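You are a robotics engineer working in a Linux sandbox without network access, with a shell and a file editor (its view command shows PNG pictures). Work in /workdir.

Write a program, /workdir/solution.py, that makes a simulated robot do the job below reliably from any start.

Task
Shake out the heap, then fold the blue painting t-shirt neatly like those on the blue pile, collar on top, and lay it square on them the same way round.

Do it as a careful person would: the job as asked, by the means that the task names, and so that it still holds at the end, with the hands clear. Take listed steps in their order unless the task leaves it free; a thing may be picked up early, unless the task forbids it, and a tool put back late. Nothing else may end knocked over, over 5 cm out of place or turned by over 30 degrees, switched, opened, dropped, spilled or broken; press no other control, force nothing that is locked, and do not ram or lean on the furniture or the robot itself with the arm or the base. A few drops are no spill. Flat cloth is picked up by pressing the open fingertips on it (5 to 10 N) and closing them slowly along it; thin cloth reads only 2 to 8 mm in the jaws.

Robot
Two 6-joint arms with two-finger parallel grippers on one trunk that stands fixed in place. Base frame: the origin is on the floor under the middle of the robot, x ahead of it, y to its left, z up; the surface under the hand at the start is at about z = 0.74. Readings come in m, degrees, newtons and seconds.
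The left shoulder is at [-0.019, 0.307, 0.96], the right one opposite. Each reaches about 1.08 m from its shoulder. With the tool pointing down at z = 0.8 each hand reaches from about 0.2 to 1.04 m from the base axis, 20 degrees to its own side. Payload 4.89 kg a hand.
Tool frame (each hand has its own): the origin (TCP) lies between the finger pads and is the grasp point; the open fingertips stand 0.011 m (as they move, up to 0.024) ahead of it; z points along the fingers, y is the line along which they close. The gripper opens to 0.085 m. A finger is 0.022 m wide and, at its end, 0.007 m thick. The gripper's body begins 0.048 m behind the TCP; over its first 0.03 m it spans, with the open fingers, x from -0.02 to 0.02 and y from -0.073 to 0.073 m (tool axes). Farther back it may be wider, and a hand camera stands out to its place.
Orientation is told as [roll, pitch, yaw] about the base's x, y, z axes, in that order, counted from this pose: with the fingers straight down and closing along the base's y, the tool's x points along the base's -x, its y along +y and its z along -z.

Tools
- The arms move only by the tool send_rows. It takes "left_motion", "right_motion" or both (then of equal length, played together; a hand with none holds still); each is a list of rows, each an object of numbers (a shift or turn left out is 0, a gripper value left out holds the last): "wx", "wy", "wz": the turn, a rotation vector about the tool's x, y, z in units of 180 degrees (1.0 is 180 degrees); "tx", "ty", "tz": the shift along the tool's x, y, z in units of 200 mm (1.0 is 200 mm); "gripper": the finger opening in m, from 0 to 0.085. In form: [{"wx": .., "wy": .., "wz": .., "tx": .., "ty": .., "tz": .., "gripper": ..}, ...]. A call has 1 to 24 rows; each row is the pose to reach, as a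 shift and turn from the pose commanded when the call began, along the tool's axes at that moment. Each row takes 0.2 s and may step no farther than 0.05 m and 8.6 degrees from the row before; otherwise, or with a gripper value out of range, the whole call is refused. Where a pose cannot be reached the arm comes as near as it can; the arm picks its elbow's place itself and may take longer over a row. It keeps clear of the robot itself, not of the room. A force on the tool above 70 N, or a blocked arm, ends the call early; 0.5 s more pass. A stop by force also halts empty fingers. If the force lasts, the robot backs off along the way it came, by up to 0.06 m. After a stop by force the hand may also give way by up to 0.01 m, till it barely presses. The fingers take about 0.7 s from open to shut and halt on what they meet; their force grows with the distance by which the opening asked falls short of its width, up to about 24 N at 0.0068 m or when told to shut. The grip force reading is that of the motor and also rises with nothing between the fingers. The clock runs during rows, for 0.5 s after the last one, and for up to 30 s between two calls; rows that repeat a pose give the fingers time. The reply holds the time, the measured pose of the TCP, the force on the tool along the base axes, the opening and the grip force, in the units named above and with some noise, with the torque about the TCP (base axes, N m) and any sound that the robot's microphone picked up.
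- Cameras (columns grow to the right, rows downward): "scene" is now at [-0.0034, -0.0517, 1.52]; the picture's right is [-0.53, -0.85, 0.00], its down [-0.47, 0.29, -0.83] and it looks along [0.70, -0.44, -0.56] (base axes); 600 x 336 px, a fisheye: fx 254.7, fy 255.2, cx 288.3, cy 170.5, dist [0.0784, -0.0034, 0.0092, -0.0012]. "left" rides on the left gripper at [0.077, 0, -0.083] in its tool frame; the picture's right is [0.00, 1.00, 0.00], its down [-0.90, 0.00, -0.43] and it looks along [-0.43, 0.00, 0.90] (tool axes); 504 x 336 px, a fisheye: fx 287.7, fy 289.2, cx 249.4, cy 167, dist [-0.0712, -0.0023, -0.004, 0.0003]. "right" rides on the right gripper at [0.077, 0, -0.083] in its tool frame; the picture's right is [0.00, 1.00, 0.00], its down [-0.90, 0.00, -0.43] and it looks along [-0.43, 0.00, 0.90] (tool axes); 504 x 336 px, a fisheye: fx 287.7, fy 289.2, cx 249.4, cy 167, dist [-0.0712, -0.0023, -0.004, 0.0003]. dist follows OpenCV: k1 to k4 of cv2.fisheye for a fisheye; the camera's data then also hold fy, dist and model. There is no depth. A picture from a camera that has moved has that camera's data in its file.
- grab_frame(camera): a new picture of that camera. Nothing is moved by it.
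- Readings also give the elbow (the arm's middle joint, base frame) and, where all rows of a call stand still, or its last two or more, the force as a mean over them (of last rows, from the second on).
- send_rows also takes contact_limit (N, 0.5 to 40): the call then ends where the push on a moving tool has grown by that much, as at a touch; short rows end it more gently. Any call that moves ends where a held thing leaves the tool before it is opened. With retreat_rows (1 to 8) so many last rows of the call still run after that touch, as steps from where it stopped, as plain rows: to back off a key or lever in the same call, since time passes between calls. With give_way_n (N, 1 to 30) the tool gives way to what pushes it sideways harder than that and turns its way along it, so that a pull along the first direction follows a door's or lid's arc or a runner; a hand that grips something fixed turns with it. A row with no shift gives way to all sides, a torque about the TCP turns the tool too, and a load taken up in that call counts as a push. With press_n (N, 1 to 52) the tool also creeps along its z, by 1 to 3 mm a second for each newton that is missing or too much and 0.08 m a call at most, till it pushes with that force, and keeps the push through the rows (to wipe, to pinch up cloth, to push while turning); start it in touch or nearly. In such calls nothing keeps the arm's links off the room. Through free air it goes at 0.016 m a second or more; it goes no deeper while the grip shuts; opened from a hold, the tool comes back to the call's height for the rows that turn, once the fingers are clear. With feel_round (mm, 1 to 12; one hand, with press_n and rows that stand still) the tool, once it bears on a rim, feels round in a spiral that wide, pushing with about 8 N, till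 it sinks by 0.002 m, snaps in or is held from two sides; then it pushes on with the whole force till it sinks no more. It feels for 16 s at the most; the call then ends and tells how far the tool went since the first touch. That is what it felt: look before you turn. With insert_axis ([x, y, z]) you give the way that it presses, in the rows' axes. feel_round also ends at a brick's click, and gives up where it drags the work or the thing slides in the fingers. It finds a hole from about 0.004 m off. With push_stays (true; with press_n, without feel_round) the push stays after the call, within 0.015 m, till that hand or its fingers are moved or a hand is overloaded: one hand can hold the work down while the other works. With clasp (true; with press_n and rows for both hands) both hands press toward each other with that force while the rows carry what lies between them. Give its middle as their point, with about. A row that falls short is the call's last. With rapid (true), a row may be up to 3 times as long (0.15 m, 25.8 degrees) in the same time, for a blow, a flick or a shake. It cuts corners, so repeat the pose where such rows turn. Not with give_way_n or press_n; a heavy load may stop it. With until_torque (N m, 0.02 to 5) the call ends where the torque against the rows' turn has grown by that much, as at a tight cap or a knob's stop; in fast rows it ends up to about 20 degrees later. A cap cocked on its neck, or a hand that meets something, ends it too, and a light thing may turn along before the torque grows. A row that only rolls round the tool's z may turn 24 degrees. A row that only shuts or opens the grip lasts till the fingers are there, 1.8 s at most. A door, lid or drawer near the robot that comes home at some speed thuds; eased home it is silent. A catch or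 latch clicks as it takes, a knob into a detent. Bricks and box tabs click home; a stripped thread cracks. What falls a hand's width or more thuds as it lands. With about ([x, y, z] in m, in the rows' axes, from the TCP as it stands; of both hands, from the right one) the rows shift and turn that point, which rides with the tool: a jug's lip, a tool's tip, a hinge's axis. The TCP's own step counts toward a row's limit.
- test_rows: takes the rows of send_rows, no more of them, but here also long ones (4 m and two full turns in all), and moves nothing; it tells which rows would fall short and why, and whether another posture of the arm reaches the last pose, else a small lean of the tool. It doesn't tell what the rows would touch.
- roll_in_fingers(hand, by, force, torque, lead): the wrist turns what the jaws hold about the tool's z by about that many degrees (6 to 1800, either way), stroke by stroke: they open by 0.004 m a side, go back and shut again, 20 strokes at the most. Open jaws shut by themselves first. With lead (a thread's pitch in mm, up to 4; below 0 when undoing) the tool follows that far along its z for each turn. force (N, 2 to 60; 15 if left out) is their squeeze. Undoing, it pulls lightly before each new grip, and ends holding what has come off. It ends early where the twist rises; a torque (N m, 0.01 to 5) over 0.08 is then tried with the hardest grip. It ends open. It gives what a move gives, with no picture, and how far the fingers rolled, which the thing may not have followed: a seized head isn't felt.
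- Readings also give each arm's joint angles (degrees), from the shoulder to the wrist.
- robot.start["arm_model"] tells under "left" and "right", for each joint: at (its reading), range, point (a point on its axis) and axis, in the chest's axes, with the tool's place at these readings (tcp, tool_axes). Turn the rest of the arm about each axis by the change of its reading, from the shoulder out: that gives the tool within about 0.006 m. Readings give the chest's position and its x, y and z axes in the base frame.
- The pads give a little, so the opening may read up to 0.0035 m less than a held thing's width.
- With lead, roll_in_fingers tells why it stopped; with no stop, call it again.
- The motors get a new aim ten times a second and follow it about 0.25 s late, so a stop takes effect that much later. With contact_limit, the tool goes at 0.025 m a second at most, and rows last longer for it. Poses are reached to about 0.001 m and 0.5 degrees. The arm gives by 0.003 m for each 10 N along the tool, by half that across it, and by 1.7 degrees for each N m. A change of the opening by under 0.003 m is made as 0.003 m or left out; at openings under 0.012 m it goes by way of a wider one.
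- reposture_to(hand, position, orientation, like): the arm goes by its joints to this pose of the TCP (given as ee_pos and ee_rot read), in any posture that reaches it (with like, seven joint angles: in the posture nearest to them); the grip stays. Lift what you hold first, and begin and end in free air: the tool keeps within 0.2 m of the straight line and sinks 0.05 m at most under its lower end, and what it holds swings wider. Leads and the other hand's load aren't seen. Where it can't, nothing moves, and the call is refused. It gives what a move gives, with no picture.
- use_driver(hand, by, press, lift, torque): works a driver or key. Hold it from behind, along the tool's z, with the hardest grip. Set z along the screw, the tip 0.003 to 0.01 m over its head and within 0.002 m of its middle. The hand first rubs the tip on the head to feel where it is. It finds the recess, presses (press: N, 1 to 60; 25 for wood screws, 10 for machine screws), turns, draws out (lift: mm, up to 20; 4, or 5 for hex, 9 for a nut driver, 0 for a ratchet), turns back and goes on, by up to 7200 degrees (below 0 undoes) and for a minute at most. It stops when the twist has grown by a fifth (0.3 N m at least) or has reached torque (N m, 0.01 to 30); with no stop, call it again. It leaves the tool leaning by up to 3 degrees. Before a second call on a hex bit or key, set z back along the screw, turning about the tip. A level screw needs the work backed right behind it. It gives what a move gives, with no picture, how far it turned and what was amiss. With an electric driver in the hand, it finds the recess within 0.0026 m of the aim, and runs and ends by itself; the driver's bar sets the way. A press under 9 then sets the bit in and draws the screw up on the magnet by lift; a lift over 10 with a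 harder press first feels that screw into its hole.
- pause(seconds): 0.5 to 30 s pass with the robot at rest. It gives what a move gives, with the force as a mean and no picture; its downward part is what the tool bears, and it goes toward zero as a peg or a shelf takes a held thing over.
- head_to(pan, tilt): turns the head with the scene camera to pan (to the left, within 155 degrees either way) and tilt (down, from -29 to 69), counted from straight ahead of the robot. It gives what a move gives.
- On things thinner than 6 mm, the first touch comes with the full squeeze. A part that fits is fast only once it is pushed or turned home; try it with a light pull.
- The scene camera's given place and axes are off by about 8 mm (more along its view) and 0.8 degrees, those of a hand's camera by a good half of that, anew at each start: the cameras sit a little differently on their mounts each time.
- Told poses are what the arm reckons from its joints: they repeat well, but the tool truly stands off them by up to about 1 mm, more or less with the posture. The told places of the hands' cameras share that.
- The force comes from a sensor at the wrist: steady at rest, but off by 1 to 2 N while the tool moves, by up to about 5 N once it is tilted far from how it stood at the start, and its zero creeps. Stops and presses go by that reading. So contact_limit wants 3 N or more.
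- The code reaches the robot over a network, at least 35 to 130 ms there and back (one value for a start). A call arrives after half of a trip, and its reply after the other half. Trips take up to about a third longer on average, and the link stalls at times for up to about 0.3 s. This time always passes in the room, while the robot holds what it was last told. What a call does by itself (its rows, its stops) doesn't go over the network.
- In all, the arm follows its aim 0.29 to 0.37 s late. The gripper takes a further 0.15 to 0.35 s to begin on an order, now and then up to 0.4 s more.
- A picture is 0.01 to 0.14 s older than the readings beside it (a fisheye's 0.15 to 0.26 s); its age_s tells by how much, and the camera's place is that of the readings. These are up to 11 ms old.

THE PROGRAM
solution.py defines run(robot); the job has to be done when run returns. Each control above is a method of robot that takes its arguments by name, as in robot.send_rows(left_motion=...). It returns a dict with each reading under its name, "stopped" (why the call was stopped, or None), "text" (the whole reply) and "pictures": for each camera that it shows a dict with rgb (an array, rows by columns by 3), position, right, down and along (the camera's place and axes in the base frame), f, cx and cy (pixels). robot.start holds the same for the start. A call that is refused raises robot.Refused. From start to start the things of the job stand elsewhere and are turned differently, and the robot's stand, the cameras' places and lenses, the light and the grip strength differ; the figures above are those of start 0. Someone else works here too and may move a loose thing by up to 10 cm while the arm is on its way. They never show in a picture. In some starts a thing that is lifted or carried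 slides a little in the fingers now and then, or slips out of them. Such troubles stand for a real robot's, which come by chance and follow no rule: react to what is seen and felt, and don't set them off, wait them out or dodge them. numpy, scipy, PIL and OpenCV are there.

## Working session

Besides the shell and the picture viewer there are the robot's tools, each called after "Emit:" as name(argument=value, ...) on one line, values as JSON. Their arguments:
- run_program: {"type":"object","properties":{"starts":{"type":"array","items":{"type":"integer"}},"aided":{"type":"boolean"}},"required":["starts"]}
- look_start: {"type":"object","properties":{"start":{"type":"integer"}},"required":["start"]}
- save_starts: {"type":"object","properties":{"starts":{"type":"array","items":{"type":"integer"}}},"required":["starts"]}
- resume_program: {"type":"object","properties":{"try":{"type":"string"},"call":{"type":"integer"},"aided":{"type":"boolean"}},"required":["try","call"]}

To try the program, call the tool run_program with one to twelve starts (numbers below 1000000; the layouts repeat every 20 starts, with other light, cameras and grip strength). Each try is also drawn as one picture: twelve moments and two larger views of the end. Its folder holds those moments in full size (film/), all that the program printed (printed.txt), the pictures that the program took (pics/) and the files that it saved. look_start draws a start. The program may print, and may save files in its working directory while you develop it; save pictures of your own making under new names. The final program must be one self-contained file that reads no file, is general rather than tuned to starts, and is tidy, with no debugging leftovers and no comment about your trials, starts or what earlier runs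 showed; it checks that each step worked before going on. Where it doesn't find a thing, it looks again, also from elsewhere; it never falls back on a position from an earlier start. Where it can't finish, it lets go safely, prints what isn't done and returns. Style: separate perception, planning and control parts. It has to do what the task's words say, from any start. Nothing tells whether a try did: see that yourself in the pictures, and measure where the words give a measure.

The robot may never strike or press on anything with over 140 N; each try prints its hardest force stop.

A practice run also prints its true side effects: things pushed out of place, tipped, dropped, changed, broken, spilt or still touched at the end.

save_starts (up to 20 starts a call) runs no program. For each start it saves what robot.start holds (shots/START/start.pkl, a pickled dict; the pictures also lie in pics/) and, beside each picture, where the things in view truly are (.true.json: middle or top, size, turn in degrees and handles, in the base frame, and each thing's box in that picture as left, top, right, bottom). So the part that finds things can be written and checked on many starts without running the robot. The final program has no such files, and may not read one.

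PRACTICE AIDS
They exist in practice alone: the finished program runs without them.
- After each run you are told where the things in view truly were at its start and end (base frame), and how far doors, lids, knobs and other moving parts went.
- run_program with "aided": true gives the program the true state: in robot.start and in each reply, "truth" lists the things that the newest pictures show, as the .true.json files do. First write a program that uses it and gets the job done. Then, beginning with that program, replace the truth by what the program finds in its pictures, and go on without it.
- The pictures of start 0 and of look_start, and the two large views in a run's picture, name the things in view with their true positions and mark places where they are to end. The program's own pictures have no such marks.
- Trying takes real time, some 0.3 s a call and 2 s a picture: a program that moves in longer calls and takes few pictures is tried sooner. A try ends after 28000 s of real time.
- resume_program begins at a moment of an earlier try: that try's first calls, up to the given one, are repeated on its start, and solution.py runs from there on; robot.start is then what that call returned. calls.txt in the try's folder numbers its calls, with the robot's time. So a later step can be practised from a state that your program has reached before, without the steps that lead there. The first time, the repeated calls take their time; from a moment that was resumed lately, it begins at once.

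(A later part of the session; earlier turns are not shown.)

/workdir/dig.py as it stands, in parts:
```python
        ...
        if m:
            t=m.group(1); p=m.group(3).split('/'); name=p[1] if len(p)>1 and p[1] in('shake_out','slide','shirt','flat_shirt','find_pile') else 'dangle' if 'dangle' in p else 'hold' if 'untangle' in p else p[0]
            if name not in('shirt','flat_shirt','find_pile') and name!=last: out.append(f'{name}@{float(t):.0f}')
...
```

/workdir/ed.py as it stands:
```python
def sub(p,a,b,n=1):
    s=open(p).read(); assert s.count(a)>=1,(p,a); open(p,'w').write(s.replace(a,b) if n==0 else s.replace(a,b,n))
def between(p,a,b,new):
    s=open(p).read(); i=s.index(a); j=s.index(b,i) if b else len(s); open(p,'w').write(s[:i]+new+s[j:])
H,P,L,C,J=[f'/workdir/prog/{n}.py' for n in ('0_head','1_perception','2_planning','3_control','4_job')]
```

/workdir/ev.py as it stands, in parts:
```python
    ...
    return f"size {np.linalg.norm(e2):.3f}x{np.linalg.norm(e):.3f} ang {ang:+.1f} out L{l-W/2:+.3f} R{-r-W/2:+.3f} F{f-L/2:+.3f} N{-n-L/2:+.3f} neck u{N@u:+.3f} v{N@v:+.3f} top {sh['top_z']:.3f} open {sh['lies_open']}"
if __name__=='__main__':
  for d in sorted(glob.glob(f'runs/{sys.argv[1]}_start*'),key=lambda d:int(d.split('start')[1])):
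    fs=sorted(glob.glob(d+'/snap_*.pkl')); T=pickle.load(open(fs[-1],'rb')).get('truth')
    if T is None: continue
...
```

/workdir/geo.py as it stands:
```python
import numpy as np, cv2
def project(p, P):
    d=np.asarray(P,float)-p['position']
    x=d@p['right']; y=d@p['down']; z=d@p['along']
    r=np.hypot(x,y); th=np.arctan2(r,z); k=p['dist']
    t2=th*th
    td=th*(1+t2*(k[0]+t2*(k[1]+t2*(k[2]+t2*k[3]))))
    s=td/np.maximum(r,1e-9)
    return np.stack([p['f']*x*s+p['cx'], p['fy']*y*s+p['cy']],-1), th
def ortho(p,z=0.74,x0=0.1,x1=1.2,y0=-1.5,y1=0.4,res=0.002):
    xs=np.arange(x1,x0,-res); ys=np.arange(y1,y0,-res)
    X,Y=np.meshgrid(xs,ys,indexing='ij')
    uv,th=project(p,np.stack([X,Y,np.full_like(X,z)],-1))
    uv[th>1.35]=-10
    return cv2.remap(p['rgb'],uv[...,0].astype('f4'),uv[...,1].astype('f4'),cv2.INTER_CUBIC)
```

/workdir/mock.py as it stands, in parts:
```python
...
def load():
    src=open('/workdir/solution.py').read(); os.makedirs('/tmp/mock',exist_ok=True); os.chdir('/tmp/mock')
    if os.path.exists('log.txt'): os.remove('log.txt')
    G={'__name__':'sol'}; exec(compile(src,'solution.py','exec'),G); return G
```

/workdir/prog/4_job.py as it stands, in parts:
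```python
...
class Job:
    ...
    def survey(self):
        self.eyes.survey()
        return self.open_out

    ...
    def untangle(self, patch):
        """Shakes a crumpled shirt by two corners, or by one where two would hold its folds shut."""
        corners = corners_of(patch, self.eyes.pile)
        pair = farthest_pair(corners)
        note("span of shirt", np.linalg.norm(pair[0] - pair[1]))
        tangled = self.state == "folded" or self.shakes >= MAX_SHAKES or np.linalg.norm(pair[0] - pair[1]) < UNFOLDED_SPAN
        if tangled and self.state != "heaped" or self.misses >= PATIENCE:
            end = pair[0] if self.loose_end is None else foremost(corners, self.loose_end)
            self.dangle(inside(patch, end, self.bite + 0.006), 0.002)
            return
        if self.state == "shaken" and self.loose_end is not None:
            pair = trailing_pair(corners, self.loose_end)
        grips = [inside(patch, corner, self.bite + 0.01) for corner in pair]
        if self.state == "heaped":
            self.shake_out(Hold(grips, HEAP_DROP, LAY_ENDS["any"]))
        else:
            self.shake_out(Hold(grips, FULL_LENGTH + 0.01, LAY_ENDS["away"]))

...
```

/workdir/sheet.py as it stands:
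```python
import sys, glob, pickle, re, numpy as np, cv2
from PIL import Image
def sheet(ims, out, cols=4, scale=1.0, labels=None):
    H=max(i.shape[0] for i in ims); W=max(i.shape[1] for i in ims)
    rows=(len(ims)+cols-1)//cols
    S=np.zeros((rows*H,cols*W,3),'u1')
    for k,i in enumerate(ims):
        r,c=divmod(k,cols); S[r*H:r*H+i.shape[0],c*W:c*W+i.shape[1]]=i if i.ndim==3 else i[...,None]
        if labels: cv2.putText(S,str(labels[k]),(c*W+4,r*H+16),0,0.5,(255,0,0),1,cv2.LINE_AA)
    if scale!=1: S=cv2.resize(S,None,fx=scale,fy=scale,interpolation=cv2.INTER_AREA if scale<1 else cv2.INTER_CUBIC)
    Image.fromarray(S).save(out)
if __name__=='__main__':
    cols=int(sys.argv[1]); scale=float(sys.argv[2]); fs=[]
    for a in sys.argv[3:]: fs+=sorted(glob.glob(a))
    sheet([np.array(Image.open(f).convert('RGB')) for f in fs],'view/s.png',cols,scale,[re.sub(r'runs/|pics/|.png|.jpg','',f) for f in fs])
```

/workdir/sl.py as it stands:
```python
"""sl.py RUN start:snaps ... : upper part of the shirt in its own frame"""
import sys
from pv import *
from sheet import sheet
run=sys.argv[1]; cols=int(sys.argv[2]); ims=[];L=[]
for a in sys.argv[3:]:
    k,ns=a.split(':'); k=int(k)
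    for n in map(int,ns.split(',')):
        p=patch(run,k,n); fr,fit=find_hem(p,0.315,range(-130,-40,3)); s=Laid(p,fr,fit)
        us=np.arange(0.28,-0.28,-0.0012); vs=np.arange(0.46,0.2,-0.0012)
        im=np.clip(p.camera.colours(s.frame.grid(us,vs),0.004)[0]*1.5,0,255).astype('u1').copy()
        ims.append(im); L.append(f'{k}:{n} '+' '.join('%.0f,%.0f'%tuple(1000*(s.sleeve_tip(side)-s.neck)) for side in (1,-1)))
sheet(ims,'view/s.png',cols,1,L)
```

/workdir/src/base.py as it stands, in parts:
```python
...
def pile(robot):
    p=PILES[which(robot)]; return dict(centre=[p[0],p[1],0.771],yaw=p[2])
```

Emit:
run_program(starts=[101,102,104,105,108,110,111,112,113,114,118,119], aided=true)

```text
start 101: the program ran to its end; ended at 507 s after 263 calls; force stops 0; side effects: none; picture: runs/019_start101/film.png
truly, at the start (base frame, m): blue painting t-shirt middle [0.592, -0.39, 0.772], its own corners (two of the hem, then the upper outer ends) [[0.671, -0.384, 0.741], [0.599, -0.393, 0.741], [0.543, -0.291, 0.741], [0.647, -0.466, 0.741]], the middle of its top edge [0.508, -0.366, 0.745], 20% lying open; folded blue t-shirt middle [0.811, -0.124, 0.771], turned -88.0 degrees; folded blue t-shirt middle [0.821, -0.119, 0.75], turned -90.0 degrees
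truly, at the end (base frame, m): blue painting t-shirt middle [0.558, -0.518, 0.745], its own corners (two of the hem, then the upper outer ends) [[0.369, -0.342, 0.742], [0.656, -0.302, 0.742], [0.738, -0.564, 0.747], [0.402, -0.603, 0.747]], the middle of its top edge [0.585, -0.709, 0.742], 87% lying open; folded blue t-shirt middle [0.811, -0.124, 0.771], turned -88.0 degrees; folded blue t-shirt middle [0.821, -0.119, 0.75], turned -90.0 degrees
truly, parts that move: light switch rocker turns from -7 (shut) to 7 (open) degrees: 7 at the start, 7 to 7 on the way, 7 at the end; door lever turns from 0 (shut) to 40 (open) degrees: -0 at the start, -0 to -0 on the way, -0 at the end

start 102: the program ran to its end; ended at 488 s after 241 calls; force stops 0; side effects: none; picture: runs/019_start102/film.png
truly, at the start (base frame, m): blue painting t-shirt middle [0.592, -0.39, 0.772], its own corners (two of the hem, then the upper outer ends) [[0.671, -0.384, 0.741], [0.599, -0.393, 0.741], [0.543, -0.291, 0.741], [0.647, -0.466, 0.741]], the middle of its top edge [0.508, -0.366, 0.745], 20% lying open; folded blue t-shirt middle [0.788, -0.062, 0.771], turned -79.0 degrees; folded blue t-shirt middle [0.799, -0.05, 0.75], turned -82.0 degrees
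truly, at the end (base frame, m): blue painting t-shirt middle [0.557, -0.518, 0.745], its own corners (two of the hem, then the upper outer ends) [[0.387, -0.326, 0.758], [0.679, -0.291, 0.757], [0.792, -0.617, 0.744], [0.375, -0.634, 0.746]], the middle of its top edge [0.563, -0.717, 0.742], 92% lying open
truly, parts that move: light switch rocker turns from -7 (shut) to 7 (open) degrees: 7 at the start, 7 to 7 on the way, 7 at the end; door lever turns from 0 (shut) to 40 (open) degrees: -0 at the start, -0 to -0 on the way, -0 at the end

start 104: the program ran to its end; ended at 523 s after 237 calls; force stops 0; side effects: none; picture: runs/019_start104/film.png
truly, at the start (base frame, m): blue painting t-shirt middle [0.598, -0.369, 0.772], its own corners (two of the hem, then the upper outer ends) [[0.519, -0.376, 0.741], [0.591, -0.367, 0.741], [0.647, -0.468, 0.741], [0.543, -0.294, 0.741]], the middle of its top edge [0.682, -0.394, 0.745], 20% lying open; folded blue t-shirt middle [0.663, -0.058, 0.771], turned -105.0 degrees; folded blue t-shirt middle [0.672, -0.058, 0.75], turned -108.0 degrees
truly, at the end (base frame, m): blue painting t-shirt middle [0.713, -0.54, 0.747], its own corners (two of the hem, then the upper outer ends) [[0.751, -0.291, 0.743], [0.572, -0.419, 0.742], [0.649, -0.693, 0.741], [0.596, -0.531, 0.755]], the middle of its top edge [0.791, -0.693, 0.755], 57% lying open; folded blue t-shirt middle [0.663, -0.058, 0.771], turned -105.0 degrees; folded blue t-shirt middle [0.672, -0.058, 0.75], turned -108.0 degrees

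start 105: the program ran to its end; ended at 523 s after 270 calls; force stops 0; side effects: smock is still touched; picture: runs/019_start105/film.png
truly, at the start (base frame, m): blue painting t-shirt middle [0.592, -0.39, 0.772], its own corners (two of the hem, then the upper outer ends) [[0.671, -0.384, 0.741], [0.599, -0.393, 0.741], [0.543, -0.291, 0.741], [0.647, -0.466, 0.741]], the middle of its top edge [0.508, -0.366, 0.745], 20% lying open; folded blue t-shirt middle [0.75, -0.061, 0.771], turned -84.0 degrees
truly, at the end (base frame, m): blue painting t-shirt middle [0.714, -0.562, 0.747], its own corners (two of the hem, then the upper outer ends) [[0.768, -0.297, 0.742], [0.641, -0.526, 0.747], [0.798, -0.787, 0.768], [0.544, -0.456, 0.744]], the middle of its top edge [0.608, -0.683, 0.746], 58% lying open
truly, parts that move: light switch rocker turns from -7 (shut) to 7 (open) degrees: 7 at the start, 7 to 7 on the way, 7 at the end; door lever turns from 0 (shut) to 40 (open) degrees: -0 at the start, -0 to -0 on the way, -0 at the end

start 108: the program ran to its end; ended at 525 s after 266 calls; force stops 0; side effects: smock is still touched; picture: runs/019_start108/film.png
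truly, at the start (base frame, m): blue painting t-shirt middle [0.592, -0.39, 0.772], its own corners (two of the hem, then the upper outer ends) [[0.671, -0.384, 0.741], [0.599, -0.393, 0.741], [0.543, -0.291, 0.741], [0.647, -0.466, 0.741]], the middle of its top edge [0.508, -0.366, 0.745], 20% lying open; folded blue t-shirt middle [0.773, -0.039, 0.771], turned -70.0 degrees; folded blue t-shirt middle [0.782, -0.03, 0.75], turned -72.0 degrees
truly, at the end (base frame, m): blue painting t-shirt middle [0.516, -0.457, 1.071], its own corners (two of the hem, then the upper outer ends) [[0.464, -0.4, 0.857], [0.444, -0.471, 0.875], [0.572, -0.482, 1.049], [0.528, -0.476, 1.025]], the middle of its top edge [0.57, -0.455, 1.258], 11% lying open
truly, parts that move: light switch rocker turns from -7 (shut) to 7 (open) degrees: 7 at the start, 7 to 7 on the way, 7 at the end; door lever turns from 0 (shut) to 40 (open) degrees: -0 at the start, -0 to -0 on the way, -0 at the end

start 110: the program ran to its end; ended at 521 s after 244 calls; force stops 0; side effects: none; picture: runs/019_start110/film.png
truly, at the start (base frame, m): blue painting t-shirt middle [0.592, -0.39, 0.772], its own corners (two of the hem, then the upper outer ends) [[0.671, -0.384, 0.741], [0.599, -0.393, 0.741], [0.543, -0.291, 0.741], [0.647, -0.466, 0.741]], the middle of its top edge [0.508, -0.366, 0.745], 20% lying open; folded blue t-shirt middle [0.681, -0.061, 0.771], turned -109.0 degrees; folded blue t-shirt middle [0.691, -0.059, 0.75], turned -111.0 degrees
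truly, at the end (base frame, m): blue painting t-shirt middle [0.609, -0.454, 0.747], its own corners (two of the hem, then the upper outer ends) [[0.779, -0.267, 0.751], [0.771, -0.552, 0.757], [0.517, -0.632, 0.744], [0.499, -0.275, 0.741]], the middle of its top edge [0.411, -0.48, 0.743], 81% lying open; folded blue t-shirt middle [0.681, -0.061, 0.771], turned -109.0 degrees; folded blue t-shirt middle [0.691, -0.059, 0.75], turned -111.0 degrees
truly, parts that move: light switch rocker turns from -7 (shut) to 7 (open) degrees: 7 at the start, 7 to 7 on the way, 7 at the end

start 111: the program ran to its end; ended at 522 s after 251 calls; force stops 0; side effects: none; picture: runs/019_start111/film.png
truly, at the start (base frame, m): blue painting t-shirt middle [0.598, -0.369, 0.772], its own corners (two of the hem, then the upper outer ends) [[0.519, -0.376, 0.741], [0.591, -0.367, 0.741], [0.647, -0.468, 0.741], [0.543, -0.294, 0.741]], the middle of its top edge [0.682, -0.394, 0.745], 20% lying open; folded blue t-shirt middle [0.662, -0.036, 0.771], turned -95.0 degrees; folded blue t-shirt middle [0.672, -0.038, 0.75], turned -98.0 degrees
truly, at the end (base frame, m): blue painting t-shirt middle [0.716, -0.529, 0.747], its own corners (two of the hem, then the upper outer ends) [[0.523, -0.377, 0.743], [0.537, -0.692, 0.742], [0.795, -0.751, 0.75], [0.76, -0.3, 0.758]], the middle of its top edge [0.702, -0.526, 0.746], 67% lying open

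start 112: the program ran to its end; ended at 439 s after 207 calls; force stops 0; side effects: none; picture: runs/019_start112/film.png
truly, at the start (base frame, m): blue painting t-shirt middle [0.592, -0.39, 0.772], its own corners (two of the hem, then the upper outer ends) [[0.671, -0.384, 0.741], [0.599, -0.393, 0.741], [0.543, -0.291, 0.741], [0.647, -0.466, 0.741]], the middle of its top edge [0.508, -0.366, 0.745], 20% lying open; folded blue t-shirt middle [0.783, -0.106, 0.771], turned -62.0 degrees; folded blue t-shirt middle [0.79, -0.102, 0.75], turned -64.0 degrees
truly, at the end (base frame, m): blue painting t-shirt middle [0.55, -0.531, 0.745], its own corners (two of the hem, then the upper outer ends) [[0.359, -0.341, 0.742], [0.655, -0.297, 0.742], [0.717, -0.585, 0.747], [0.386, -0.637, 0.748]], the middle of its top edge [0.577, -0.724, 0.743], 91% lying open; folded blue t-shirt middle [0.783, -0.106, 0.771], turned -62.0 degrees; folded blue t-shirt middle [0.79, -0.102, 0.75], turned -64.0 degrees
truly, parts that move: door lever turns from 0 (shut) to 40 (open) degrees: -0 at the start, -0 to -0 on the way, -0 at the end

start 113: the program ran to its end; ended at 522 s after 246 calls; force stops 0; side effects: none; picture: runs/019_start113/film.png
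truly, at the start (base frame, m): blue painting t-shirt middle [0.598, -0.369, 0.772], its own corners (two of the hem, then the upper outer ends) [[0.519, -0.376, 0.741], [0.591, -0.367, 0.741], [0.647, -0.468, 0.741], [0.543, -0.294, 0.741]], the middle of its top edge [0.682, -0.394, 0.745], 20% lying open; folded blue t-shirt middle [0.655, -0.052, 0.771], turned -97.0 degrees; folded blue t-shirt middle [0.664, -0.056, 0.75], turned -100.0 degrees
truly, at the end (base frame, m): blue painting t-shirt middle [0.514, -0.518, 0.756], its own corners (two of the hem, then the upper outer ends) [[0.561, -0.619, 0.742], [0.55, -0.64, 0.743], [0.492, -0.466, 0.75], [0.554, -0.536, 0.782]], the middle of its top edge [0.485, -0.409, 0.751], 38% lying open

start 114: the program ran to its end; ended at 520 s after 266 calls; force stops 0; side effects: smock is still touched; picture: runs/019_start114/film.png
truly, at the start (base frame, m): blue painting t-shirt middle [0.592, -0.39, 0.772], its own corners (two of the hem, then the upper outer ends) [[0.671, -0.384, 0.741], [0.599, -0.393, 0.741], [0.543, -0.291, 0.741], [0.647, -0.466, 0.741]], the middle of its top edge [0.508, -0.366, 0.745], 20% lying open; folded blue t-shirt middle [0.673, -0.077, 0.771], turned -88.0 degrees
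truly, at the end (base frame, m): blue painting t-shirt middle [0.523, -0.506, 0.758], its own corners (two of the hem, then the upper outer ends) [[0.531, -0.371, 0.744], [0.556, -0.59, 0.783], [0.607, -0.594, 0.741], [0.441, -0.453, 0.741]], the middle of its top edge [0.473, -0.648, 0.742], 29% lying open; folded blue t-shirt middle [0.673, -0.077, 0.771], turned -88.0 degrees; folded blue t-shirt middle [0.683, -0.073, 0.75], turned -91.0 degrees

start 118: the program ran to its end; ended at 522 s after 257 calls; force stops 0; side effects: smock is still touched; picture: runs/019_start118/film.png
truly, at the start (base frame, m): blue painting t-shirt middle [0.598, -0.369, 0.772], its own corners (two of the hem, then the upper outer ends) [[0.519, -0.376, 0.741], [0.591, -0.367, 0.741], [0.647, -0.468, 0.741], [0.543, -0.294, 0.741]], the middle of its top edge [0.682, -0.394, 0.745], 20% lying open; folded blue t-shirt middle [0.695, -0.127, 0.771], turned -79.0 degrees; folded blue t-shirt middle [0.706, -0.115, 0.75], turned -81.0 degrees
truly, at the end (base frame, m): blue painting t-shirt middle [0.56, -0.403, 1.067], its own corners (two of the hem, then the upper outer ends) [[0.579, -0.602, 0.915], [0.58, -0.345, 0.82], [0.581, -0.264, 1.05], [0.562, -0.549, 1.229]], the middle of its top edge [0.533, -0.315, 1.195], 15% lying open
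truly, parts that move: light switch rocker turns from -7 (shut) to 7 (open) degrees: 7 at the start, 7 to 7 on the way, 7 at the end

start 119: the program ran to its end; ended at 437 s after 210 calls; force stops 0; side effects: none; picture: runs/019_start119/film.png
truly, at the start (base frame, m): blue painting t-shirt middle [0.598, -0.369, 0.772], its own corners (two of the hem, then the upper outer ends) [[0.519, -0.376, 0.741], [0.591, -0.367, 0.741], [0.647, -0.468, 0.741], [0.543, -0.294, 0.741]], the middle of its top edge [0.682, -0.394, 0.745], 20% lying open; folded blue t-shirt middle [0.769, -0.134, 0.771], turned -76.0 degrees; folded blue t-shirt middle [0.779, -0.121, 0.75], turned -78.0 degrees
truly, at the end (base frame, m): blue painting t-shirt middle [0.554, -0.53, 0.744], its own corners (two of the hem, then the upper outer ends) [[0.381, -0.372, 0.75], [0.692, -0.329, 0.77], [0.788, -0.591, 0.744], [0.325, -0.65, 0.752]], the middle of its top edge [0.574, -0.726, 0.744], 91% lying open
truly, parts that move: light switch rocker turns from -7 (shut) to 7 (open) degrees: 7 at the start, 7 to 7 on the way, 7 at the end
```

```bash
cd /workdir && sed -i 's/^print(.==.,d)/&/' dig.py && python dig.py 019 | sed -E 's/\{laid 1 ([-.0-9 ]+)\}/{L \1}/g; s/\{pile[^}]*\}//g; s/\{print score[^}]*\}//; s/span of shirt/d/g; s/open_out/oo/g; s/fold_//g; s/shake_out/SH/g'
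```

```text
== runs/019_start101Traceback (most recent call last):
  File "/workdir/dig.py", line 16, in <module>
    elif l.startswith('# span'): (out.pop() if out[-1][:2]=='s=' else 0), out.append('s=%s:%.1f'%(l.split()[2][2:5],float(l.split()[3])))
                                                                                                                    ~~~~~^^^^^^^^^^^^^^
ValueError: could not convert string to float: 'shirt'
```

```bash
cd /workdir && sed -i "s/elif l.startswith('# span'):/elif l.startswith('# span 0'):/" dig.py && cat > dg.sh <<'E'
python dig.py "$@" | sed -E 's/\{laid 1 ([-.0-9 ]+)\}/{L \1}/g; s/\{pile[^}]*\}//g; s/\{print score[^}]*\}//; s/span of shirt/d/g; s/open_out/oo/g; s/fold_//g; s/shake_out/SH/g; s/([0-9]{2})\.[0-9]{3}/\1/g; s/survey@2 //; s/\{open heaped None\} //'
E
sh dg.sh 019
```

```text
== runs/019_start101
  <8> {d .240} hold@28 g3.5,3.5 s=450:2.3 <9> <10> {open shaken .318 .285 F F} SH@74 g3.2,2.9 s=320:3.9 <11> {open shaken .322 .427 F T} slide@105 near_side@115 <12> {L .525 -.313 -80 .318 .429} {sleeves -.211 -.125 F .196 -.119 F .004 .428} g30.1 g30.1 g2.4 g30.4 g30.4 g2.4 <13> g30.4 g30.4 g2.9 g29.6 g29.6 g2.4 <14> {L .531 -.343 -74 .318 .431} {sleeves -.207 -.095 F .230 -.106 T .006 .430} g30.1 g30.1 g2.9 <15> g29.6 g29.6 g4.8 <16> {L .497 -.379 -74 .322 .429} <17> {open shaken .320 .429 F T} slide@193 near_side@200 <18> {L .522 -.318 -80 .318 .433} {sleeves -.215 -.089 F .236 -.107 T .002 .432} g30.4 g30.4 g2.9 <19> g30.1 g30.1 g4.0 <20> {L .493 -.344 -82 .322 .433} <21> {open shaken .322 .431 F T} slide@229 near_side@236 <22> {L .519 -.323 -80 .322 .431} {sleeves -.220 -.098 T .241 -.109 T .000 .431} g3.5,3.5 <23> {L .541 -.316 -80 .242 .433} {crease -.123 -.113 -.034 .432} far_side@255 g1.9,2.9 <24> {L .526 -.309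 -81 .182 .437} slide@271 <25>  <26> {L .756 -.373 183 .178 .435} drape@287 g2.4,4.0 <27> {draped -.004 -.327 .000 .089 -.089} onto_pile@311 inspect@328 <28>  {placed .005 .003 2.000 -.092 .097 -.107 .113} {PRINT Starting over: forced} take_off@330 <29> dangle@332 g2.4 <30> {open dangled None} {d .382} dangle@364 g30.4 g30.7 g2.9 <31> {open dangled None} {d .437} hold@389 g4.0,3.5 s=486:1.9 <32> <33> {open shaken None} {d .486} hold@428 g3.5,3.5 s=439:2.3 <34> <35> {open shaken .314 .317 F F} SH@466 g3.2,4.8 s=303:2.2 <36> {open shaken .314 .413 F T} slide@500 {time limit}
== runs/019_start102
  <8> <9> {d .242} hold@31 g3.6,4.0 s=450:2.4 <10> <11> {open shaken .320 .289 F F} SH@76 g4.4,4.0 s=322:3.2 <12> {open shaken .318 .435 F T} slide@111 near_side@121 <13> {L .523 -.314 -82 .322 .431} {sleeves -.243 -.110 T .194 -.097 F .004 .429} g30.4 g30.4 g2.4 <14> g30.0 g30.0 g3.6 <15> {L .542 -.322 -76 .322 .433} {sleeves -.243 -.120 T .225 -.101 T -.002 .430} g4.0,4.0 <16> {L .568 -.313 -77 .242 .435} {crease -.121 -.121 -.038 .432} far_side@169 g2.4,2.8 <17> {L .562 -.310 -80 .186 .437} slide@185 <18>  <19> {L .756 -.371 183 .182 .439} drape@203 g3.6,3.2 <20> {draped .009 -.323 -1.145 .089 -.089} onto_pile@228 inspect@245 <21>  {placed .010 -.001 -2.000 -.093 .103 -.108 .121} {PRINT Starting over: forced} take_off@247 <22> dangle@249 g2.8 <23> {open dangled None} {d .432} hold@282 g2.4,2.8 s=459:1.3 <24> <25> {open shaken None} {d .470} hold@318 g4.4,3.6 s=469:1.3 <26> <27> {open shaken None} {d .480} oo@360 g4.0 <28> {open shaken None} {d .470} hold@375 EXTRA {'left hand out of reach, approached as far as the arm can': 'row 8 (row 8: the arm would meet {!! stopped in row 8 (left hand): the arm was blocked (arm near the other arm); the commanded pose is now the measured one}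 put_down@376 <29> {open shaken None} {d .470} hold@382 EXTRA {'left hand out of reach, approached as far as the arm can': 'row 8 (row 8: the arm would meet {!! a hand fell short of its aim} put_down@383 EXTRA {'left hand out of reach, approached as far as the arm can': 'row 1 (row 1: the arm would meet <30> {open shaken None} {d .470} oo@388 g4.4 <31> {open shaken None} {d .473} hold@405 g4.0,4.0 s=463:1.9 <32> <33> {open shaken .310 .317 T F} SH@445 g3.6,3.2 s=308:1.5 <34> {open shaken .314 .411 F T} slide@480 {time limit}
== runs/019_start104
  <8> {d .242} hold@31 g3.2,4.0 s=475:1.4 <9> {open shaken .318 .313 T F} SH@78 g4.0,4.0 s=319:2.9 <10> {open shaken .316 .415 F T} slide@114 near_side@126 <11> {L .530 -.303 -83 .318 .429} {sleeves -.206 -.123 F .246 -.108 T .002 .419} g30.0 g30.0 g3.2 <12> g30.0 g30.0 g3.2 <13> {L .530 -.304 -83 .318 .427} {sleeves -.216 -.108 F .243 -.100 T .005 .413} g30.4 g30.4 g4.0 <14> {L .523 -.306 -86 .318 .429} {sleeves -.223 -.100 T .249 -.110 T .004 .420} g3.6,4.0 <15> {L .546 -.296 -85 .246 .435} {crease -.127 -.112 -.028 .432} far_side@196 g2.5,2.5 <16> {L .531 -.292 -88 .180 .437} slide@212 <17>  <18> {L .751 -.376 182 .178 .435} drape@228 g2.9,3.2 <19> {draped .010 -.313 -2.290 .089 -.088} onto_pile@258 inspect@275 <20>  {placed .006 -.003 .000 -.101 .114 -.103 .099} {PRINT Starting over: forced} take_off@276 <21> dangle@278 g0.0 {!! the cloth is not in the fingers} put_down@289 take_off@292 <22> dangle@294 g2.1 <23> {open dangled None} {d .369} dangle@321 g30.0 g30.4 g2.9 <24> {open dangled None} {d .359} dangle@347 g29.6 g30.0 g4.0 <25> {open dangled None} {d .415} dangle@376 g30.4 g30.8 g3.6 <26> {open dangled None} {d .340} dangle@402 g30.0 g30.4 g4.4 <27> {open dangled None} {d .311} dangle@428 g30.4 g30.8 g3.6 <28> {open dangled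 None} {d .402} dangle@458 g29.6 g29.6 g2.5 <29> {open dangled None} {d .461} hold@484 g3.2,3.6 s=489:3.6 <30> <31> {open shaken None} {d .480} hold@523 {time limit}
== runs/019_start105
  <8> <9> {d .242} hold@30 g3.3,3.0 s=450:2.1 <10> {open shaken .320 .285 F F} SH@69 g4.4,3.7 s=321:4.3 <11> <12> {open shaken .322 .429 F T} slide@107 near_side@118 <13> {L .522 -.314 -80 .322 .433} {sleeves -.215 -.119 F .187 -.104 F .006 .432} g29.6 g29.6 g2.2 g30.3 g30.3 g3.0 <14> g30.0 g30.0 g3.7 g29.6 g29.6 g2.2 <15> <16> {L .523 -.356 -71 .320 .435} <17> {open shaken .322 .437 F T} slide@168 near_side@176 <18> {L .522 -.323 -80 .322 .439} {sleeves -.214 -.112 F .239 -.093 T .000 .437} g29.6 g29.6 g2.2 <19> g30.0 g30.0 g4.4 <20> {L .500 -.341 -83 .324 .437} {sleeves -.230 -.097 T .241 -.103 T .006 .437} g4.1,4.1 <21> {L .516 -.334 -79 .246 .443} {crease -.123 -.123 -.038 .441} far_side@222 g2.2,1.9 <22> {L .508 -.331 -81 .186 .443} slide@239 <23>  <24> {L .755 -.378 182 .186 .445} drape@258 g3.7,3.3 <25> {draped .012 -.317 .000 .091 -.090} onto_pile@283 inspect@300 <26>  {placed .010 .002 -4.000 -.099 .109 -.105 .111} {PRINT Starting over: forced} take_off@301 <27> dangle@303 g1.9 <28> {open dangled None} {d .477} hold@331 g2.2,3.3 s=528:3.2 <29> <30> {open shaken None} {d .480} oo@370 g4.1 <31> {open shaken None} {d .486} hold@386 g3.0,3.7 s=412:2.3 <32> <33> {open shaken None} {d .426} hold@426 g3.7,4.4 s=310:1.8 <34> {open shaken None} {d .462} hold@462 EXTRA {'right hand out of reach, approached as far as the arm can': 'row 7 (row 7: the arm would mee {!! a hand fell short of its aim} put_down@463 EXTRA {'left hand out of reach, approached as far as the arm can': 'row 1 (row 1: the arm would meet <35> {open shaken None} {d .462} hold@469 EXTRA {'right hand out of reach, approached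 as far as the arm can': 'row 7 (row 7: the arm would mee {!! a hand fell short of its aim} put_down@470 EXTRA {'left hand out of reach, approached as far as the arm can': 'row 1 (row 1: the arm would meet <36> {open shaken None} {d .463} hold@476 g3.7,3.7 s=492:1.7 <37> <38> {open shaken None} {d .511} dangle@515 g30.0 g30.0 g3.7 {time limit}
== runs/019_start108
  <8> <9> {d .238} hold@29 g3.9,3.7 s=450:1.9 <10> <11> {open shaken .314 .283 F F} SH@71 g3.7,3.9 s=317:2.9 <12> {open shaken .318 .427 F T} slide@104 near_side@114 <13> {L .526 -.308 -81 .320 .431} {sleeves -.216 -.131 F .224 -.134 T .004 .430} g29.9 g29.9 g2.3 <14> g29.9 g29.9 g4.4 <15> {L .503 -.328 -83 .322 .431} {sleeves -.220 -.111 T .229 -.127 T .004 .430} g3.9,4.4 <16> {laid None} <17> {laid None} {PRINT Starting over: the sides are not folded straight} <18> {open folded None} {d .471} dangle@164 g29.9 g29.9 g2.3 <19> {open dangled None} {d .467} hold@193 g3.7,3.7 s=493:2.6 <20> <21> {open shaken None} {d .486} hold@231 g2.3,3.2 s=341:1.4 <22> {open shaken .290 .415 T T} oo@268 g2.8 <23> <24> {open shaken None} {d .440} hold@283 g3.9,3.9 s=467:1.7 <25> <26> {open shaken .308 .317 F F} SH@320 g3.9,4.4 s=311:3.3 <27> {open shaken .314 .423 F T} slide@355 near_side@366 <28> {L .532 -.319 -82 .314 .421} {sleeves -.200 -.125 F .209 -.114 F -.002 .420} g30.4 g30.4 g2.3 g30.4 g30.4 g2.8 <29> g30.4 g30.4 g5.3 g29.9 g29.9 g2.8 <30> {L .532 -.326 -75 .314 .423} {sleeves -.234 -.109 T .230 -.093 T -.002 .422} g4.4,4.8 <31> {L .552 -.318 -74 .238 .429} {crease -.119 -.113 -.042 .427} far_side@433 g2.8,3.9 <32> {L .535 -.316 -75 .190 .435} slide@452 <33>  <34> {L .761 -.369 184 .188 .437} drape@468 g3.2,2.8 <35> {draped .012 -.321 -1.145 .089 -.089} onto_pile@490 inspect@508 <36>  {placed .019 .003 -4.000 -.098 .106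 -.106 .116} {PRINT Starting over: forced} take_off@509 <37> dangle@511 g3.2 {time limit}
== runs/019_start110
  <8> {d .241} hold@29 g3.6,3.6 s=500:3.1 <9> <10> {open shaken .318 .311 F F} SH@76 g4.0,4.0 s=322:4.0 <11> {open shaken .322 .431 F T} slide@111 near_side@122 <12> {L .526 -.314 -82 .322 .433} {sleeves -.244 -.105 T .209 -.136 F .004 .433} g30.0 g30.0 g2.3 <13> g30.4 g30.7 g3.6 <14> {L .530 -.319 -77 .322 .435} {sleeves -.244 -.111 T .230 -.098 T .000 .434} g4.0,3.3 <15> {L .545 -.311 -74 .244 .439} {crease -.121 -.121 -.045 .436} far_side@170 g2.0,4.3 <16> {L .539 -.308 -77 .178 .439} slide@191 <17>  <18> {L .757 -.378 183 .178 .439} drape@209 g2.6,2.3 <19> {draped -.007 -.327 2.290 .091 -.091} onto_pile@235 inspect@251 <20>  {placed .010 -.000 2.000 -.091 .103 -.104 .109} {PRINT Starting over: forced} take_off@253 <21> dangle@254 g2.6 <22> {open dangled None} {d .371} dangle@284 g30.4 g30.4 g4.0 <23> {open dangled None} {d .378} dangle@308 g30.4 g30.7 g3.6 <24> {open dangled None} {d .379} dangle@332 g30.4 g30.4 g3.6 <25> {open dangled None} {d .371} dangle@361 g29.7 g30.0 g2.6 <26> {open dangled None} {d .414} dangle@385 g30.0 g30.0 g3.3 <27> {open dangled None} {d .467} hold@411 g3.6,3.3 s=517:1.6 <28> <29> {open shaken None} {d .514} hold@451 g3.3,3.6 s=333:2.1 <30> {open shaken .312 .433 T T} SH@485 g5.9,4.3 s=309:3.4 <31> {open shaken .318 .409 F T} slide@521 {time limit}
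== runs/019_start111
  <8> {d .242} hold@29 g3.9,3.9 s=425:1.7 <9> <10> {open shaken .318 .307 T F} SH@74 g3.6,3.3 s=318:4.5 <11> {open shaken .318 .419 F T} slide@108 near_side@119 <12> {L .535 -.309 -84 .322 .429} {sleeves -.219 -.125 F .235 -.121 T .014 .428} g30.3 g30.3 g2.4 <13> g30.3 g30.3 g3.6 <14> {L .534 -.307 -88 .322 .433} {sleeves -.243 -.089 T .240 -.122 T .010 .432} g3.6,3.3 <15> {L .556 -.301 -86 .240 .435} {crease -.123 -.112 -.034 .434} far_side@168 g2.4,2.1 <16> {L .547 -.296 -88 .182 .437} slide@183 <17>  <18> {L .758 -.370 183 .178 .435} drape@200 g2.7,2.7 <19> {draped .009 -.317 .000 .089 -.091} onto_pile@224 inspect@241 <20>  {placed .011 -.001 -2.000 -.099 .107 -.107 .105} {PRINT Starting over: forced} take_off@243 <21> dangle@245 g2.1 <22> {open dangled None} {d .454} hold@272 g3.9,2.4 s=505:3.7 <23> <24> {open shaken None} {d .480} oo@311 g4.5 <25> {open shaken None} {d .469} hold@328 g3.9,2.7 s=461:2.4 <26> <27> {open shaken None} {d .455} hold@367 g3.3,3.9 s=294:1.5 <28> <29> {open shaken None} {d .448} hold@405 EXTRA {'right hand out of reach, approached as far as the arm can': 'row 7 (row 7: the arm would mee {!! a hand fell short of its aim} put_down@406 EXTRA {'left hand out of reach, approached as far as the arm can': 'row 1 (row 1: the arm would meet <30> {open shaken None} {d .449} hold@412 EXTRA {'right hand out of reach, approached as far as the arm can': 'row 7 (row 7: the arm would mee {!! a hand fell short of its aim} put_down@413 EXTRA {'left hand out of reach, approached as far as the arm can': 'row 1 (row 1: the arm would meet <31> {open shaken None} {d .451} hold@419 g3.6,2.7 s=471:1.4 <32> <33> {open shaken None} {d .490} dangle@461 g30.0 g30.0 g4.5 <34> {open dangled None} {d .456} hold@490 g4.8,6.0 s=456:1.4 {time limit}
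== runs/019_start112
  <8> <9> {d .242} hold@33 g3.2,3.6 s=450:2.2 <10> <11> {open shaken .318 .285 F F} SH@80 g3.6,4.0 s=319:3.2 <12> {open shaken .324 .435 F T} slide@116 near_side@127 <13> {L .524 -.312 -81 .320 .433} {sleeves -.244 -.109 T .191 -.110 F .010 .432} g30.0 g30.0 g2.7 <14> g30.4 g30.4 g2.4 <15> {L .537 -.320 -76 .322 .435} {sleeves -.243 -.119 T .233 -.097 T .003 .432} g4.0,4.4 <16> {L .565 -.312 -77 .246 .433} {crease -.123 -.123 -.033 .431} far_side@176 g2.0,2.0 <17> {L .554 -.309 -77 .194 .437} slide@192 <18> <19>  <20> {L .758 -.371 183 .194 .437} drape@212 g3.2,4.0 <21> {draped -.004 -.330 .000 .093 -.095} onto_pile@237 inspect@256 <22>  {placed .008 .005 .000 -.111 .102 -.108 .114} {PRINT Starting over: forced} take_off@258 <23> dangle@260 g3.2 <24> {open dangled None} {d .406} dangle@288 g30.4 g30.8 g4.8 <25> {open dangled None} {d .461} hold@319 g2.7,3.6 s=510:1.4 <26> <27> {open shaken None} {d .506} hold@358 g3.6,4.4 s=452:1.4 <28> <29> {open shaken .316 .309 F F} SH@396 g3.6,3.6 s=305:2.1 <30> {open shaken .318 .427 F T} slide@432 {time limit}
== runs/019_start113
  <8> {d .243} hold@27 g3.1,3.9 s=425:1.4 <9> {open shaken .322 .313 T F} SH@67 g3.9,3.1 s=323:4.6 <10> {open shaken .318 .419 F T} slide@103 near_side@116 <11> {L .534 -.324 -83 .322 .413} {sleeves -.211 -.130 F .241 -.108 T .004 .411} g29.7 g29.7 g2.8 <12> g30.0 g30.0 g3.9 <13> {L .528 -.328 -86 .324 .413} {sleeves -.235 -.092 T .250 -.108 T .002 .412} g3.9,2.8 <14> {L .552 -.316 -85 .242 .421} {crease -.122 -.117 -.040 .420} far_side@162 g2.0,2.5 <15> {L .547 -.301 -87 .180 .431} slide@180 <16>  <17> {L .765 -.370 185 .176 .435} drape@197 g3.6,2.5 <18> {draped .008 -.309 1.145 .087 -.087} onto_pile@221 inspect@238 <19>  {placed .009 .006 -2.000 -.096 .102 -.105 .110} {PRINT Starting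 over: forced} take_off@239 <20> dangle@241 g2.8 <21> {open dangled None} {d .367} dangle@266 g30.0 g30.5 g2.8 <22> {open dangled None} {d .367} dangle@290 g29.7 g30.0 g3.9 <23> {open dangled None} {d .372} dangle@315 g30.0 g30.5 g3.9 <24> {open dangled None} {d .368} dangle@343 g30.0 g30.5 g3.6 <25> {open dangled None} {d .356} dangle@372 g30.0 g30.5 g2.5 <26> {open dangled None} {d .347} dangle@396 g29.7 g30.0 g3.6 <27> {open dangled None} {d .360} dangle@424 g30.5 g30.5 g2.5 <28> {open dangled None} {d .342} dangle@448 g30.0 g30.5 g2.0 <29> {open dangled None} {d .340} dangle@474 g30.5 g30.0 g2.5 <30> {open dangled None} {d .350} dangle@500 g30.0 g30.5 g2.5 {time limit}
== runs/019_start114
  <8> {d .241} hold@28 g3.6,3.2 s=450:1.8 <9> {open shaken .318 .281 F F} SH@72 g2.3,3.2 s=319:2.4 <10> {open shaken .318 .423 F T} slide@107 near_side@117 <11> {L .524 -.312 -81 .316 .429} {sleeves -.195 -.096 F .185 -.106 F .009 .429} g30.1 g30.1 g2.3 g30.4 g30.4 g2.9 <12> g30.1 g30.1 g4.0 g29.5 g29.5 g2.0 <13> {L .538 -.331 -75 .318 .433} {sleeves -.213 -.094 F .232 -.103 T .001 .431} g29.5 g29.5 g2.3 <14> g30.4 g30.4 g3.6 <15> {L .507 -.358 -77 .318 .435} <16> {open shaken .318 .435 F T} slide@192 near_side@199 <17> {L .522 -.317 -80 .316 .439} {sleeves -.214 -.093 F .239 -.109 T .004 .438} g29.5 g29.5 g2.3 <18> g30.4 g30.4 g3.6 <19> {L .490 -.344 -81 .318 .435} <20> {open shaken .318 .435 F T} slide@228 near_side@235 <21> {L .517 -.293 -77 .316 .437} {sleeves -.224 -.101 T .243 -.113 T .000 .437} g3.6,3.6 <22> {L .537 -.286 -76 .242 .437} {crease -.124 -.114 -.036 .436} far_side@258 g2.9,2.0 <23> {L .518 -.282 -73 .176 .443} slide@273 <24>  <25> {L .758 -.380 181 .174 .441} drape@290 g3.6,4.0 <26> {draped -.000 -.323 .000 .089 -.091} onto_pile@318 inspect@335 <27>  {placed .004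 -.001 -2.000 -.098 .101 -.107 .111} {PRINT Starting over: forced} take_off@336 <28> dangle@338 g1.6 <29> {open dangled None} {d .463} hold@365 g2.9,3.2 s=491:1.8 <30> <31> {open shaken None} {d .488} hold@404 g3.2,2.3 s=396:3.4 <32> <33> {open shaken None} {d .460} hold@444 g2.9,2.9 s=388:2.8 <34> <35> {open shaken .308 .425 T T} oo@484 g3.2 <36> {open shaken None} {d .408} dangle@501 g29.5 g30.1 g3.6 {time limit}
== runs/019_start118
  <8> {d .244} hold@31 g3.6,4.3 s=450:1.9 <9> <10> {open shaken .318 .297 T F} SH@77 g4.0,3.6 s=322:3.9 <11> {open shaken .314 .411 F T} slide@112 near_side@125 <12> {L .531 -.323 -82 .314 .409} {sleeves -.205 -.131 F .190 -.101 F .004 .404} g29.9 g29.9 g3.6 g30.2 g30.2 g2.2 <13> g29.9 g29.9 g3.6 g30.2 g30.2 g2.2 <14> {L .522 -.345 -75 .316 .403} {sleeves -.217 -.122 F .240 -.110 T .000 .399} g30.2 g30.2 g2.9 <15> g29.9 g29.9 g4.3 <16> {L .506 -.360 -77 .318 .403} <17> {open shaken .318 .403 F T} slide@206 near_side@213 <18> {L .524 -.322 -82 .316 .409} {sleeves -.229 -.113 T .236 -.114 T .006 .406} g3.2,3.6 <19> {L .543 -.317 -79 .242 .411} {crease -.119 -.124 -.040 .408} far_side@236 g2.2,2.5 <20> {L .533 -.320 -81 .186 .411} slide@255 <21>  <22> {L .761 -.367 185 .182 .415} drape@273 g2.9,0.0 {!! the cloth is not in the fingers} put_down@280 <23> {L .775 -.370 184 .186 .417} drape@287 g2.9,2.2 <24> {draped .006 -.328 -1.145 .089 -.085} onto_pile@310 inspect@328 <25>  {placed .004 -.002 -4.000 -.102 .103 -.113 .112} {PRINT Starting over: forced} take_off@329 <26> dangle@331 g0.0 {!! the cloth is not in the fingers} put_down@339 take_off@342 <27> dangle@343 g2.9 <28> {open dangled None} {d .422} hold@371 g3.6,4.0 s=446:2.3 <29> <30> {open shaken None} {d .480} hold@409 g2.9,3.6 s=376:2.7 <31> <32> {open shaken .294 .427 F T} oo@447 g3.6 <33>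 {open shaken None} {d .434} hold@465 g3.2,4.3 s=493:1.5 <34> <35> {open shaken None} {d .497} hold@508 g3.2,4.3 {time limit}
== runs/019_start119
  <8> <9> {d .245} hold@29 g3.5,4.9 s=450:2.2 <10> <11> {open shaken .318 .297 T F} SH@74 g3.5,2.7 s=322:3.7 <12> {open shaken .314 .411 F T} slide@107 near_side@120 <13> {L .535 -.326 -82 .318 .405} {sleeves -.223 -.113 T .239 -.116 T .008 .402} g3.5,3.5 <14> {L .551 -.288 -81 .246 .439} {crease -.127 -.116 -.020 .436} far_side@143 g2.7,2.4 <15> {L .543 -.288 -82 .194 .437} slide@164 <16> <17>  <18> {L .759 -.369 183 .192 .437} drape@182 g4.1,3.2 <19> {draped .011 -.319 1.145 .097 -.097} onto_pile@210 inspect@228 <20>  {placed .018 .004 -2.000 -.102 .113 -.108 .116} {PRINT Starting over: forced} take_off@229 <21> dangle@231 g1.9 <22> {open dangled None} {d .437} hold@263 g3.2,3.2 s=487:2.1 <23> <24> {open shaken None} {d .481} oo@300 g3.5 <25> {open shaken None} {d .442} hold@317 g2.7,3.5 s=442:1.4 <26> <27> {open shaken None} {d .421} hold@356 g3.2,3.5 s=455:1.3 <28> <29> {open shaken .310 .323 T F} SH@394 g4.3,3.5 s=319:3.3 <30> {open shaken .318 .419 F T} slide@428 {time limit}
```

```bash
cd /workdir && python - <<'E'
from ed import *
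sub('ev.py',"fs=sorted(glob.glob(d+'/snap_*.pkl')); T=pickle.load(open(fs[-1],'rb')).get('truth')","""n=0; ns=[]
    for l in open(d+'/log.txt'):
        if l.startswith('   snap'): n=int(l.split()[1])
        if l.startswith('# print score'): ns.append(n)
    if not ns: continue
    T=pickle.load(open(d+f'/snap_{ns[-1]:02d}.pkl','rb')).get('truth'); ALL.append(d.split('start')[1]+f':{ns[-1]}')""")
sub('ev.py',"if __name__=='__main__':","ALL=[]\nif __name__=='__main__':")
open('ev.py','a').write("  import os; os.system(f'python ov.py 6 0.001 0.31 0.80 {sys.argv[1]} '+' '.join(ALL))\n")
E
python ev.py 019 | cut -c1-125
```

```text
start101 size 0.177x0.198 ang -1.1 out L-0.011 R-0.003 F-0.027 N-0.005 neck u+0.006 v+0.084 top 0.825 open 0.26 pile2 [0.01  
start102 size 0.185x0.200 ang -1.8 out L+0.003 R-0.007 F-0.028 N-0.008 neck u-0.005 v+0.092 top 0.825 open 0.27 pile2 [0.011 
start104 size 0.158x0.176 ang +1.5 out L-0.009 R-0.007 F-0.032 N-0.021 neck u-0.002 v+0.090 top 0.836 open 0.27 pile2 [0.009 
start105 size 0.181x0.202 ang +3.7 out L+0.010 R-0.020 F-0.015 N-0.015 neck u-0.005 v+0.092 top 0.824 open 0.27 pile2 [0.012 
start108 size 0.194x0.199 ang -1.6 out L+0.008 R-0.008 F-0.015 N-0.013 neck u+0.010 v+0.099 top 0.820 open 0.29 pile2 [0.009 
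start110 size 0.176x0.196 ang -1.0 out L-0.008 R-0.006 F-0.023 N-0.010 neck u+0.013 v+0.093 top 0.826 open 0.27 pile2 [0.01  
start111 size 0.165x0.194 ang +0.6 out L-0.005 R-0.010 F-0.015 N-0.018 neck u+0.005 v+0.091 top 0.826 open 0.27 pile2 [ 0.01 
start112 size 0.197x0.189 ang +0.7 out L+0.006 R-0.000 F-0.030 N-0.009 neck u-0.000 v+0.096 top 0.830 open 0.28 pile2 [0.007 
start113 size 0.173x0.184 ang -1.4 out L-0.002 R-0.012 F-0.026 N-0.020 neck u+0.003 v+0.097 top 0.825 open 0.25 pile2 [ 0.009
start114 size 0.184x0.201 ang +0.8 out L-0.003 R-0.006 F-0.017 N-0.011 neck u-0.002 v+0.090 top 0.825 open 0.27 pile2 [0.01  
start118 size 0.184x0.189 ang +1.6 out L-0.005 R-0.009 F-0.031 N-0.008 neck u-0.002 v+0.097 top 0.832 open 0.27 pile2 [0.011 
start119 size 0.195x0.187 ang -2.0 out L+0.007 R-0.008 F-0.030 N-0.019 neck u+0.008 v+0.105 top 0.825 open 0.28 pile2 [0.01  
```

View /workdir/view/s.png

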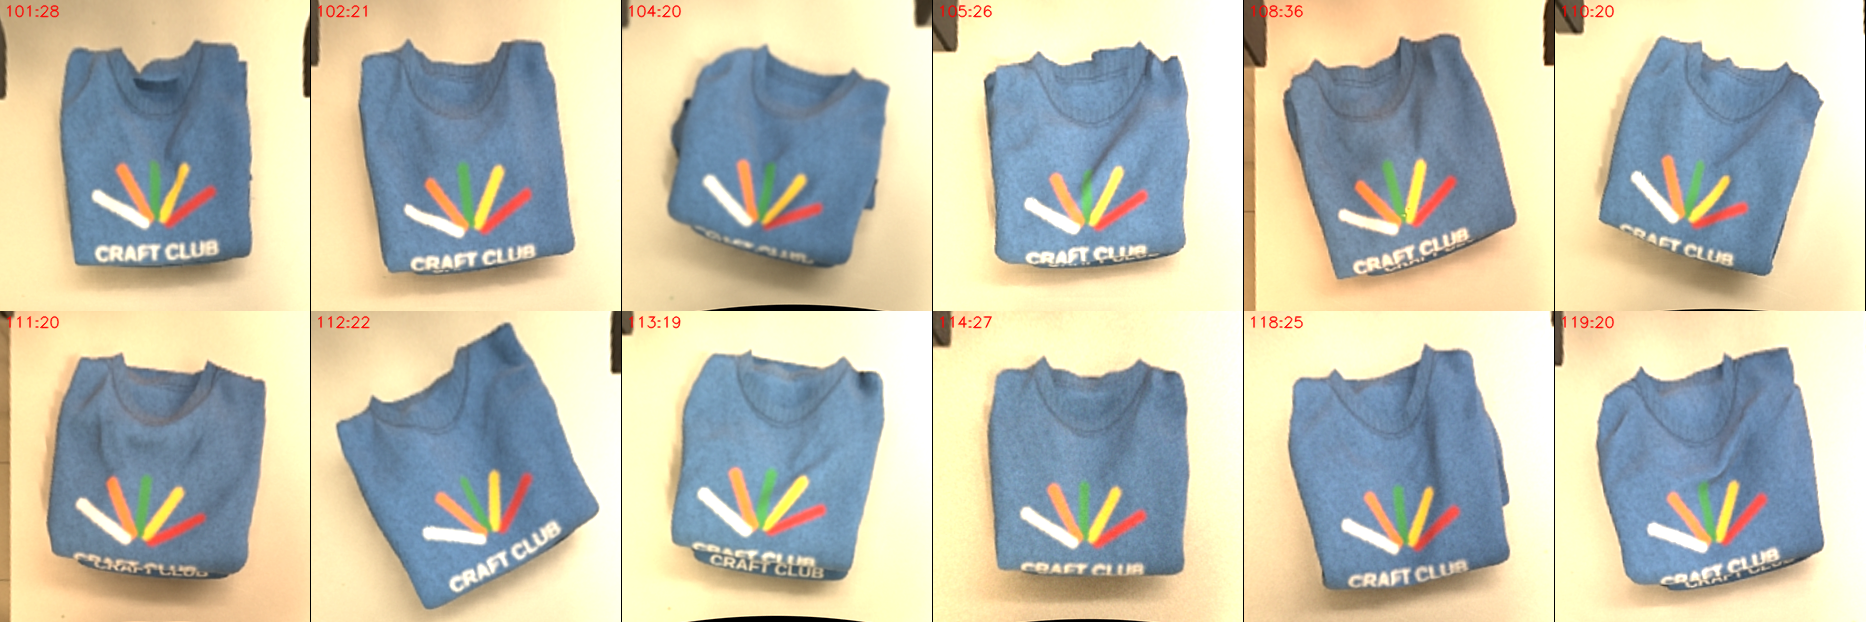

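```bash
cd /workdir && python sl.py 019 5 101:12,13,14,15,16 101:18,19,20,22,22 114:11,12,13,14,15 105:13,14,16,19,20 104:11,12,13,14,14 118:12,13,14,15,16 108:13,14,15,28,29 && cp view/s.png view/s1.png && python ov.py 5 0.0018 0.66 0.744 019 108:15,16 119:13,14 104:14
```

```text
Traceback (most recent call last):
  File "/workdir/sl.py", line 9, in <module>
    p=patch(run,k,n); fr,fit=find_hem(p,0.315,range(-130,-40,3)); s=Laid(p,fr,fit)
                                                                    ~~~~^^^^^^^^^^
TypeError: Laid.__init__() takes 3 positional arguments but 4 were given
```

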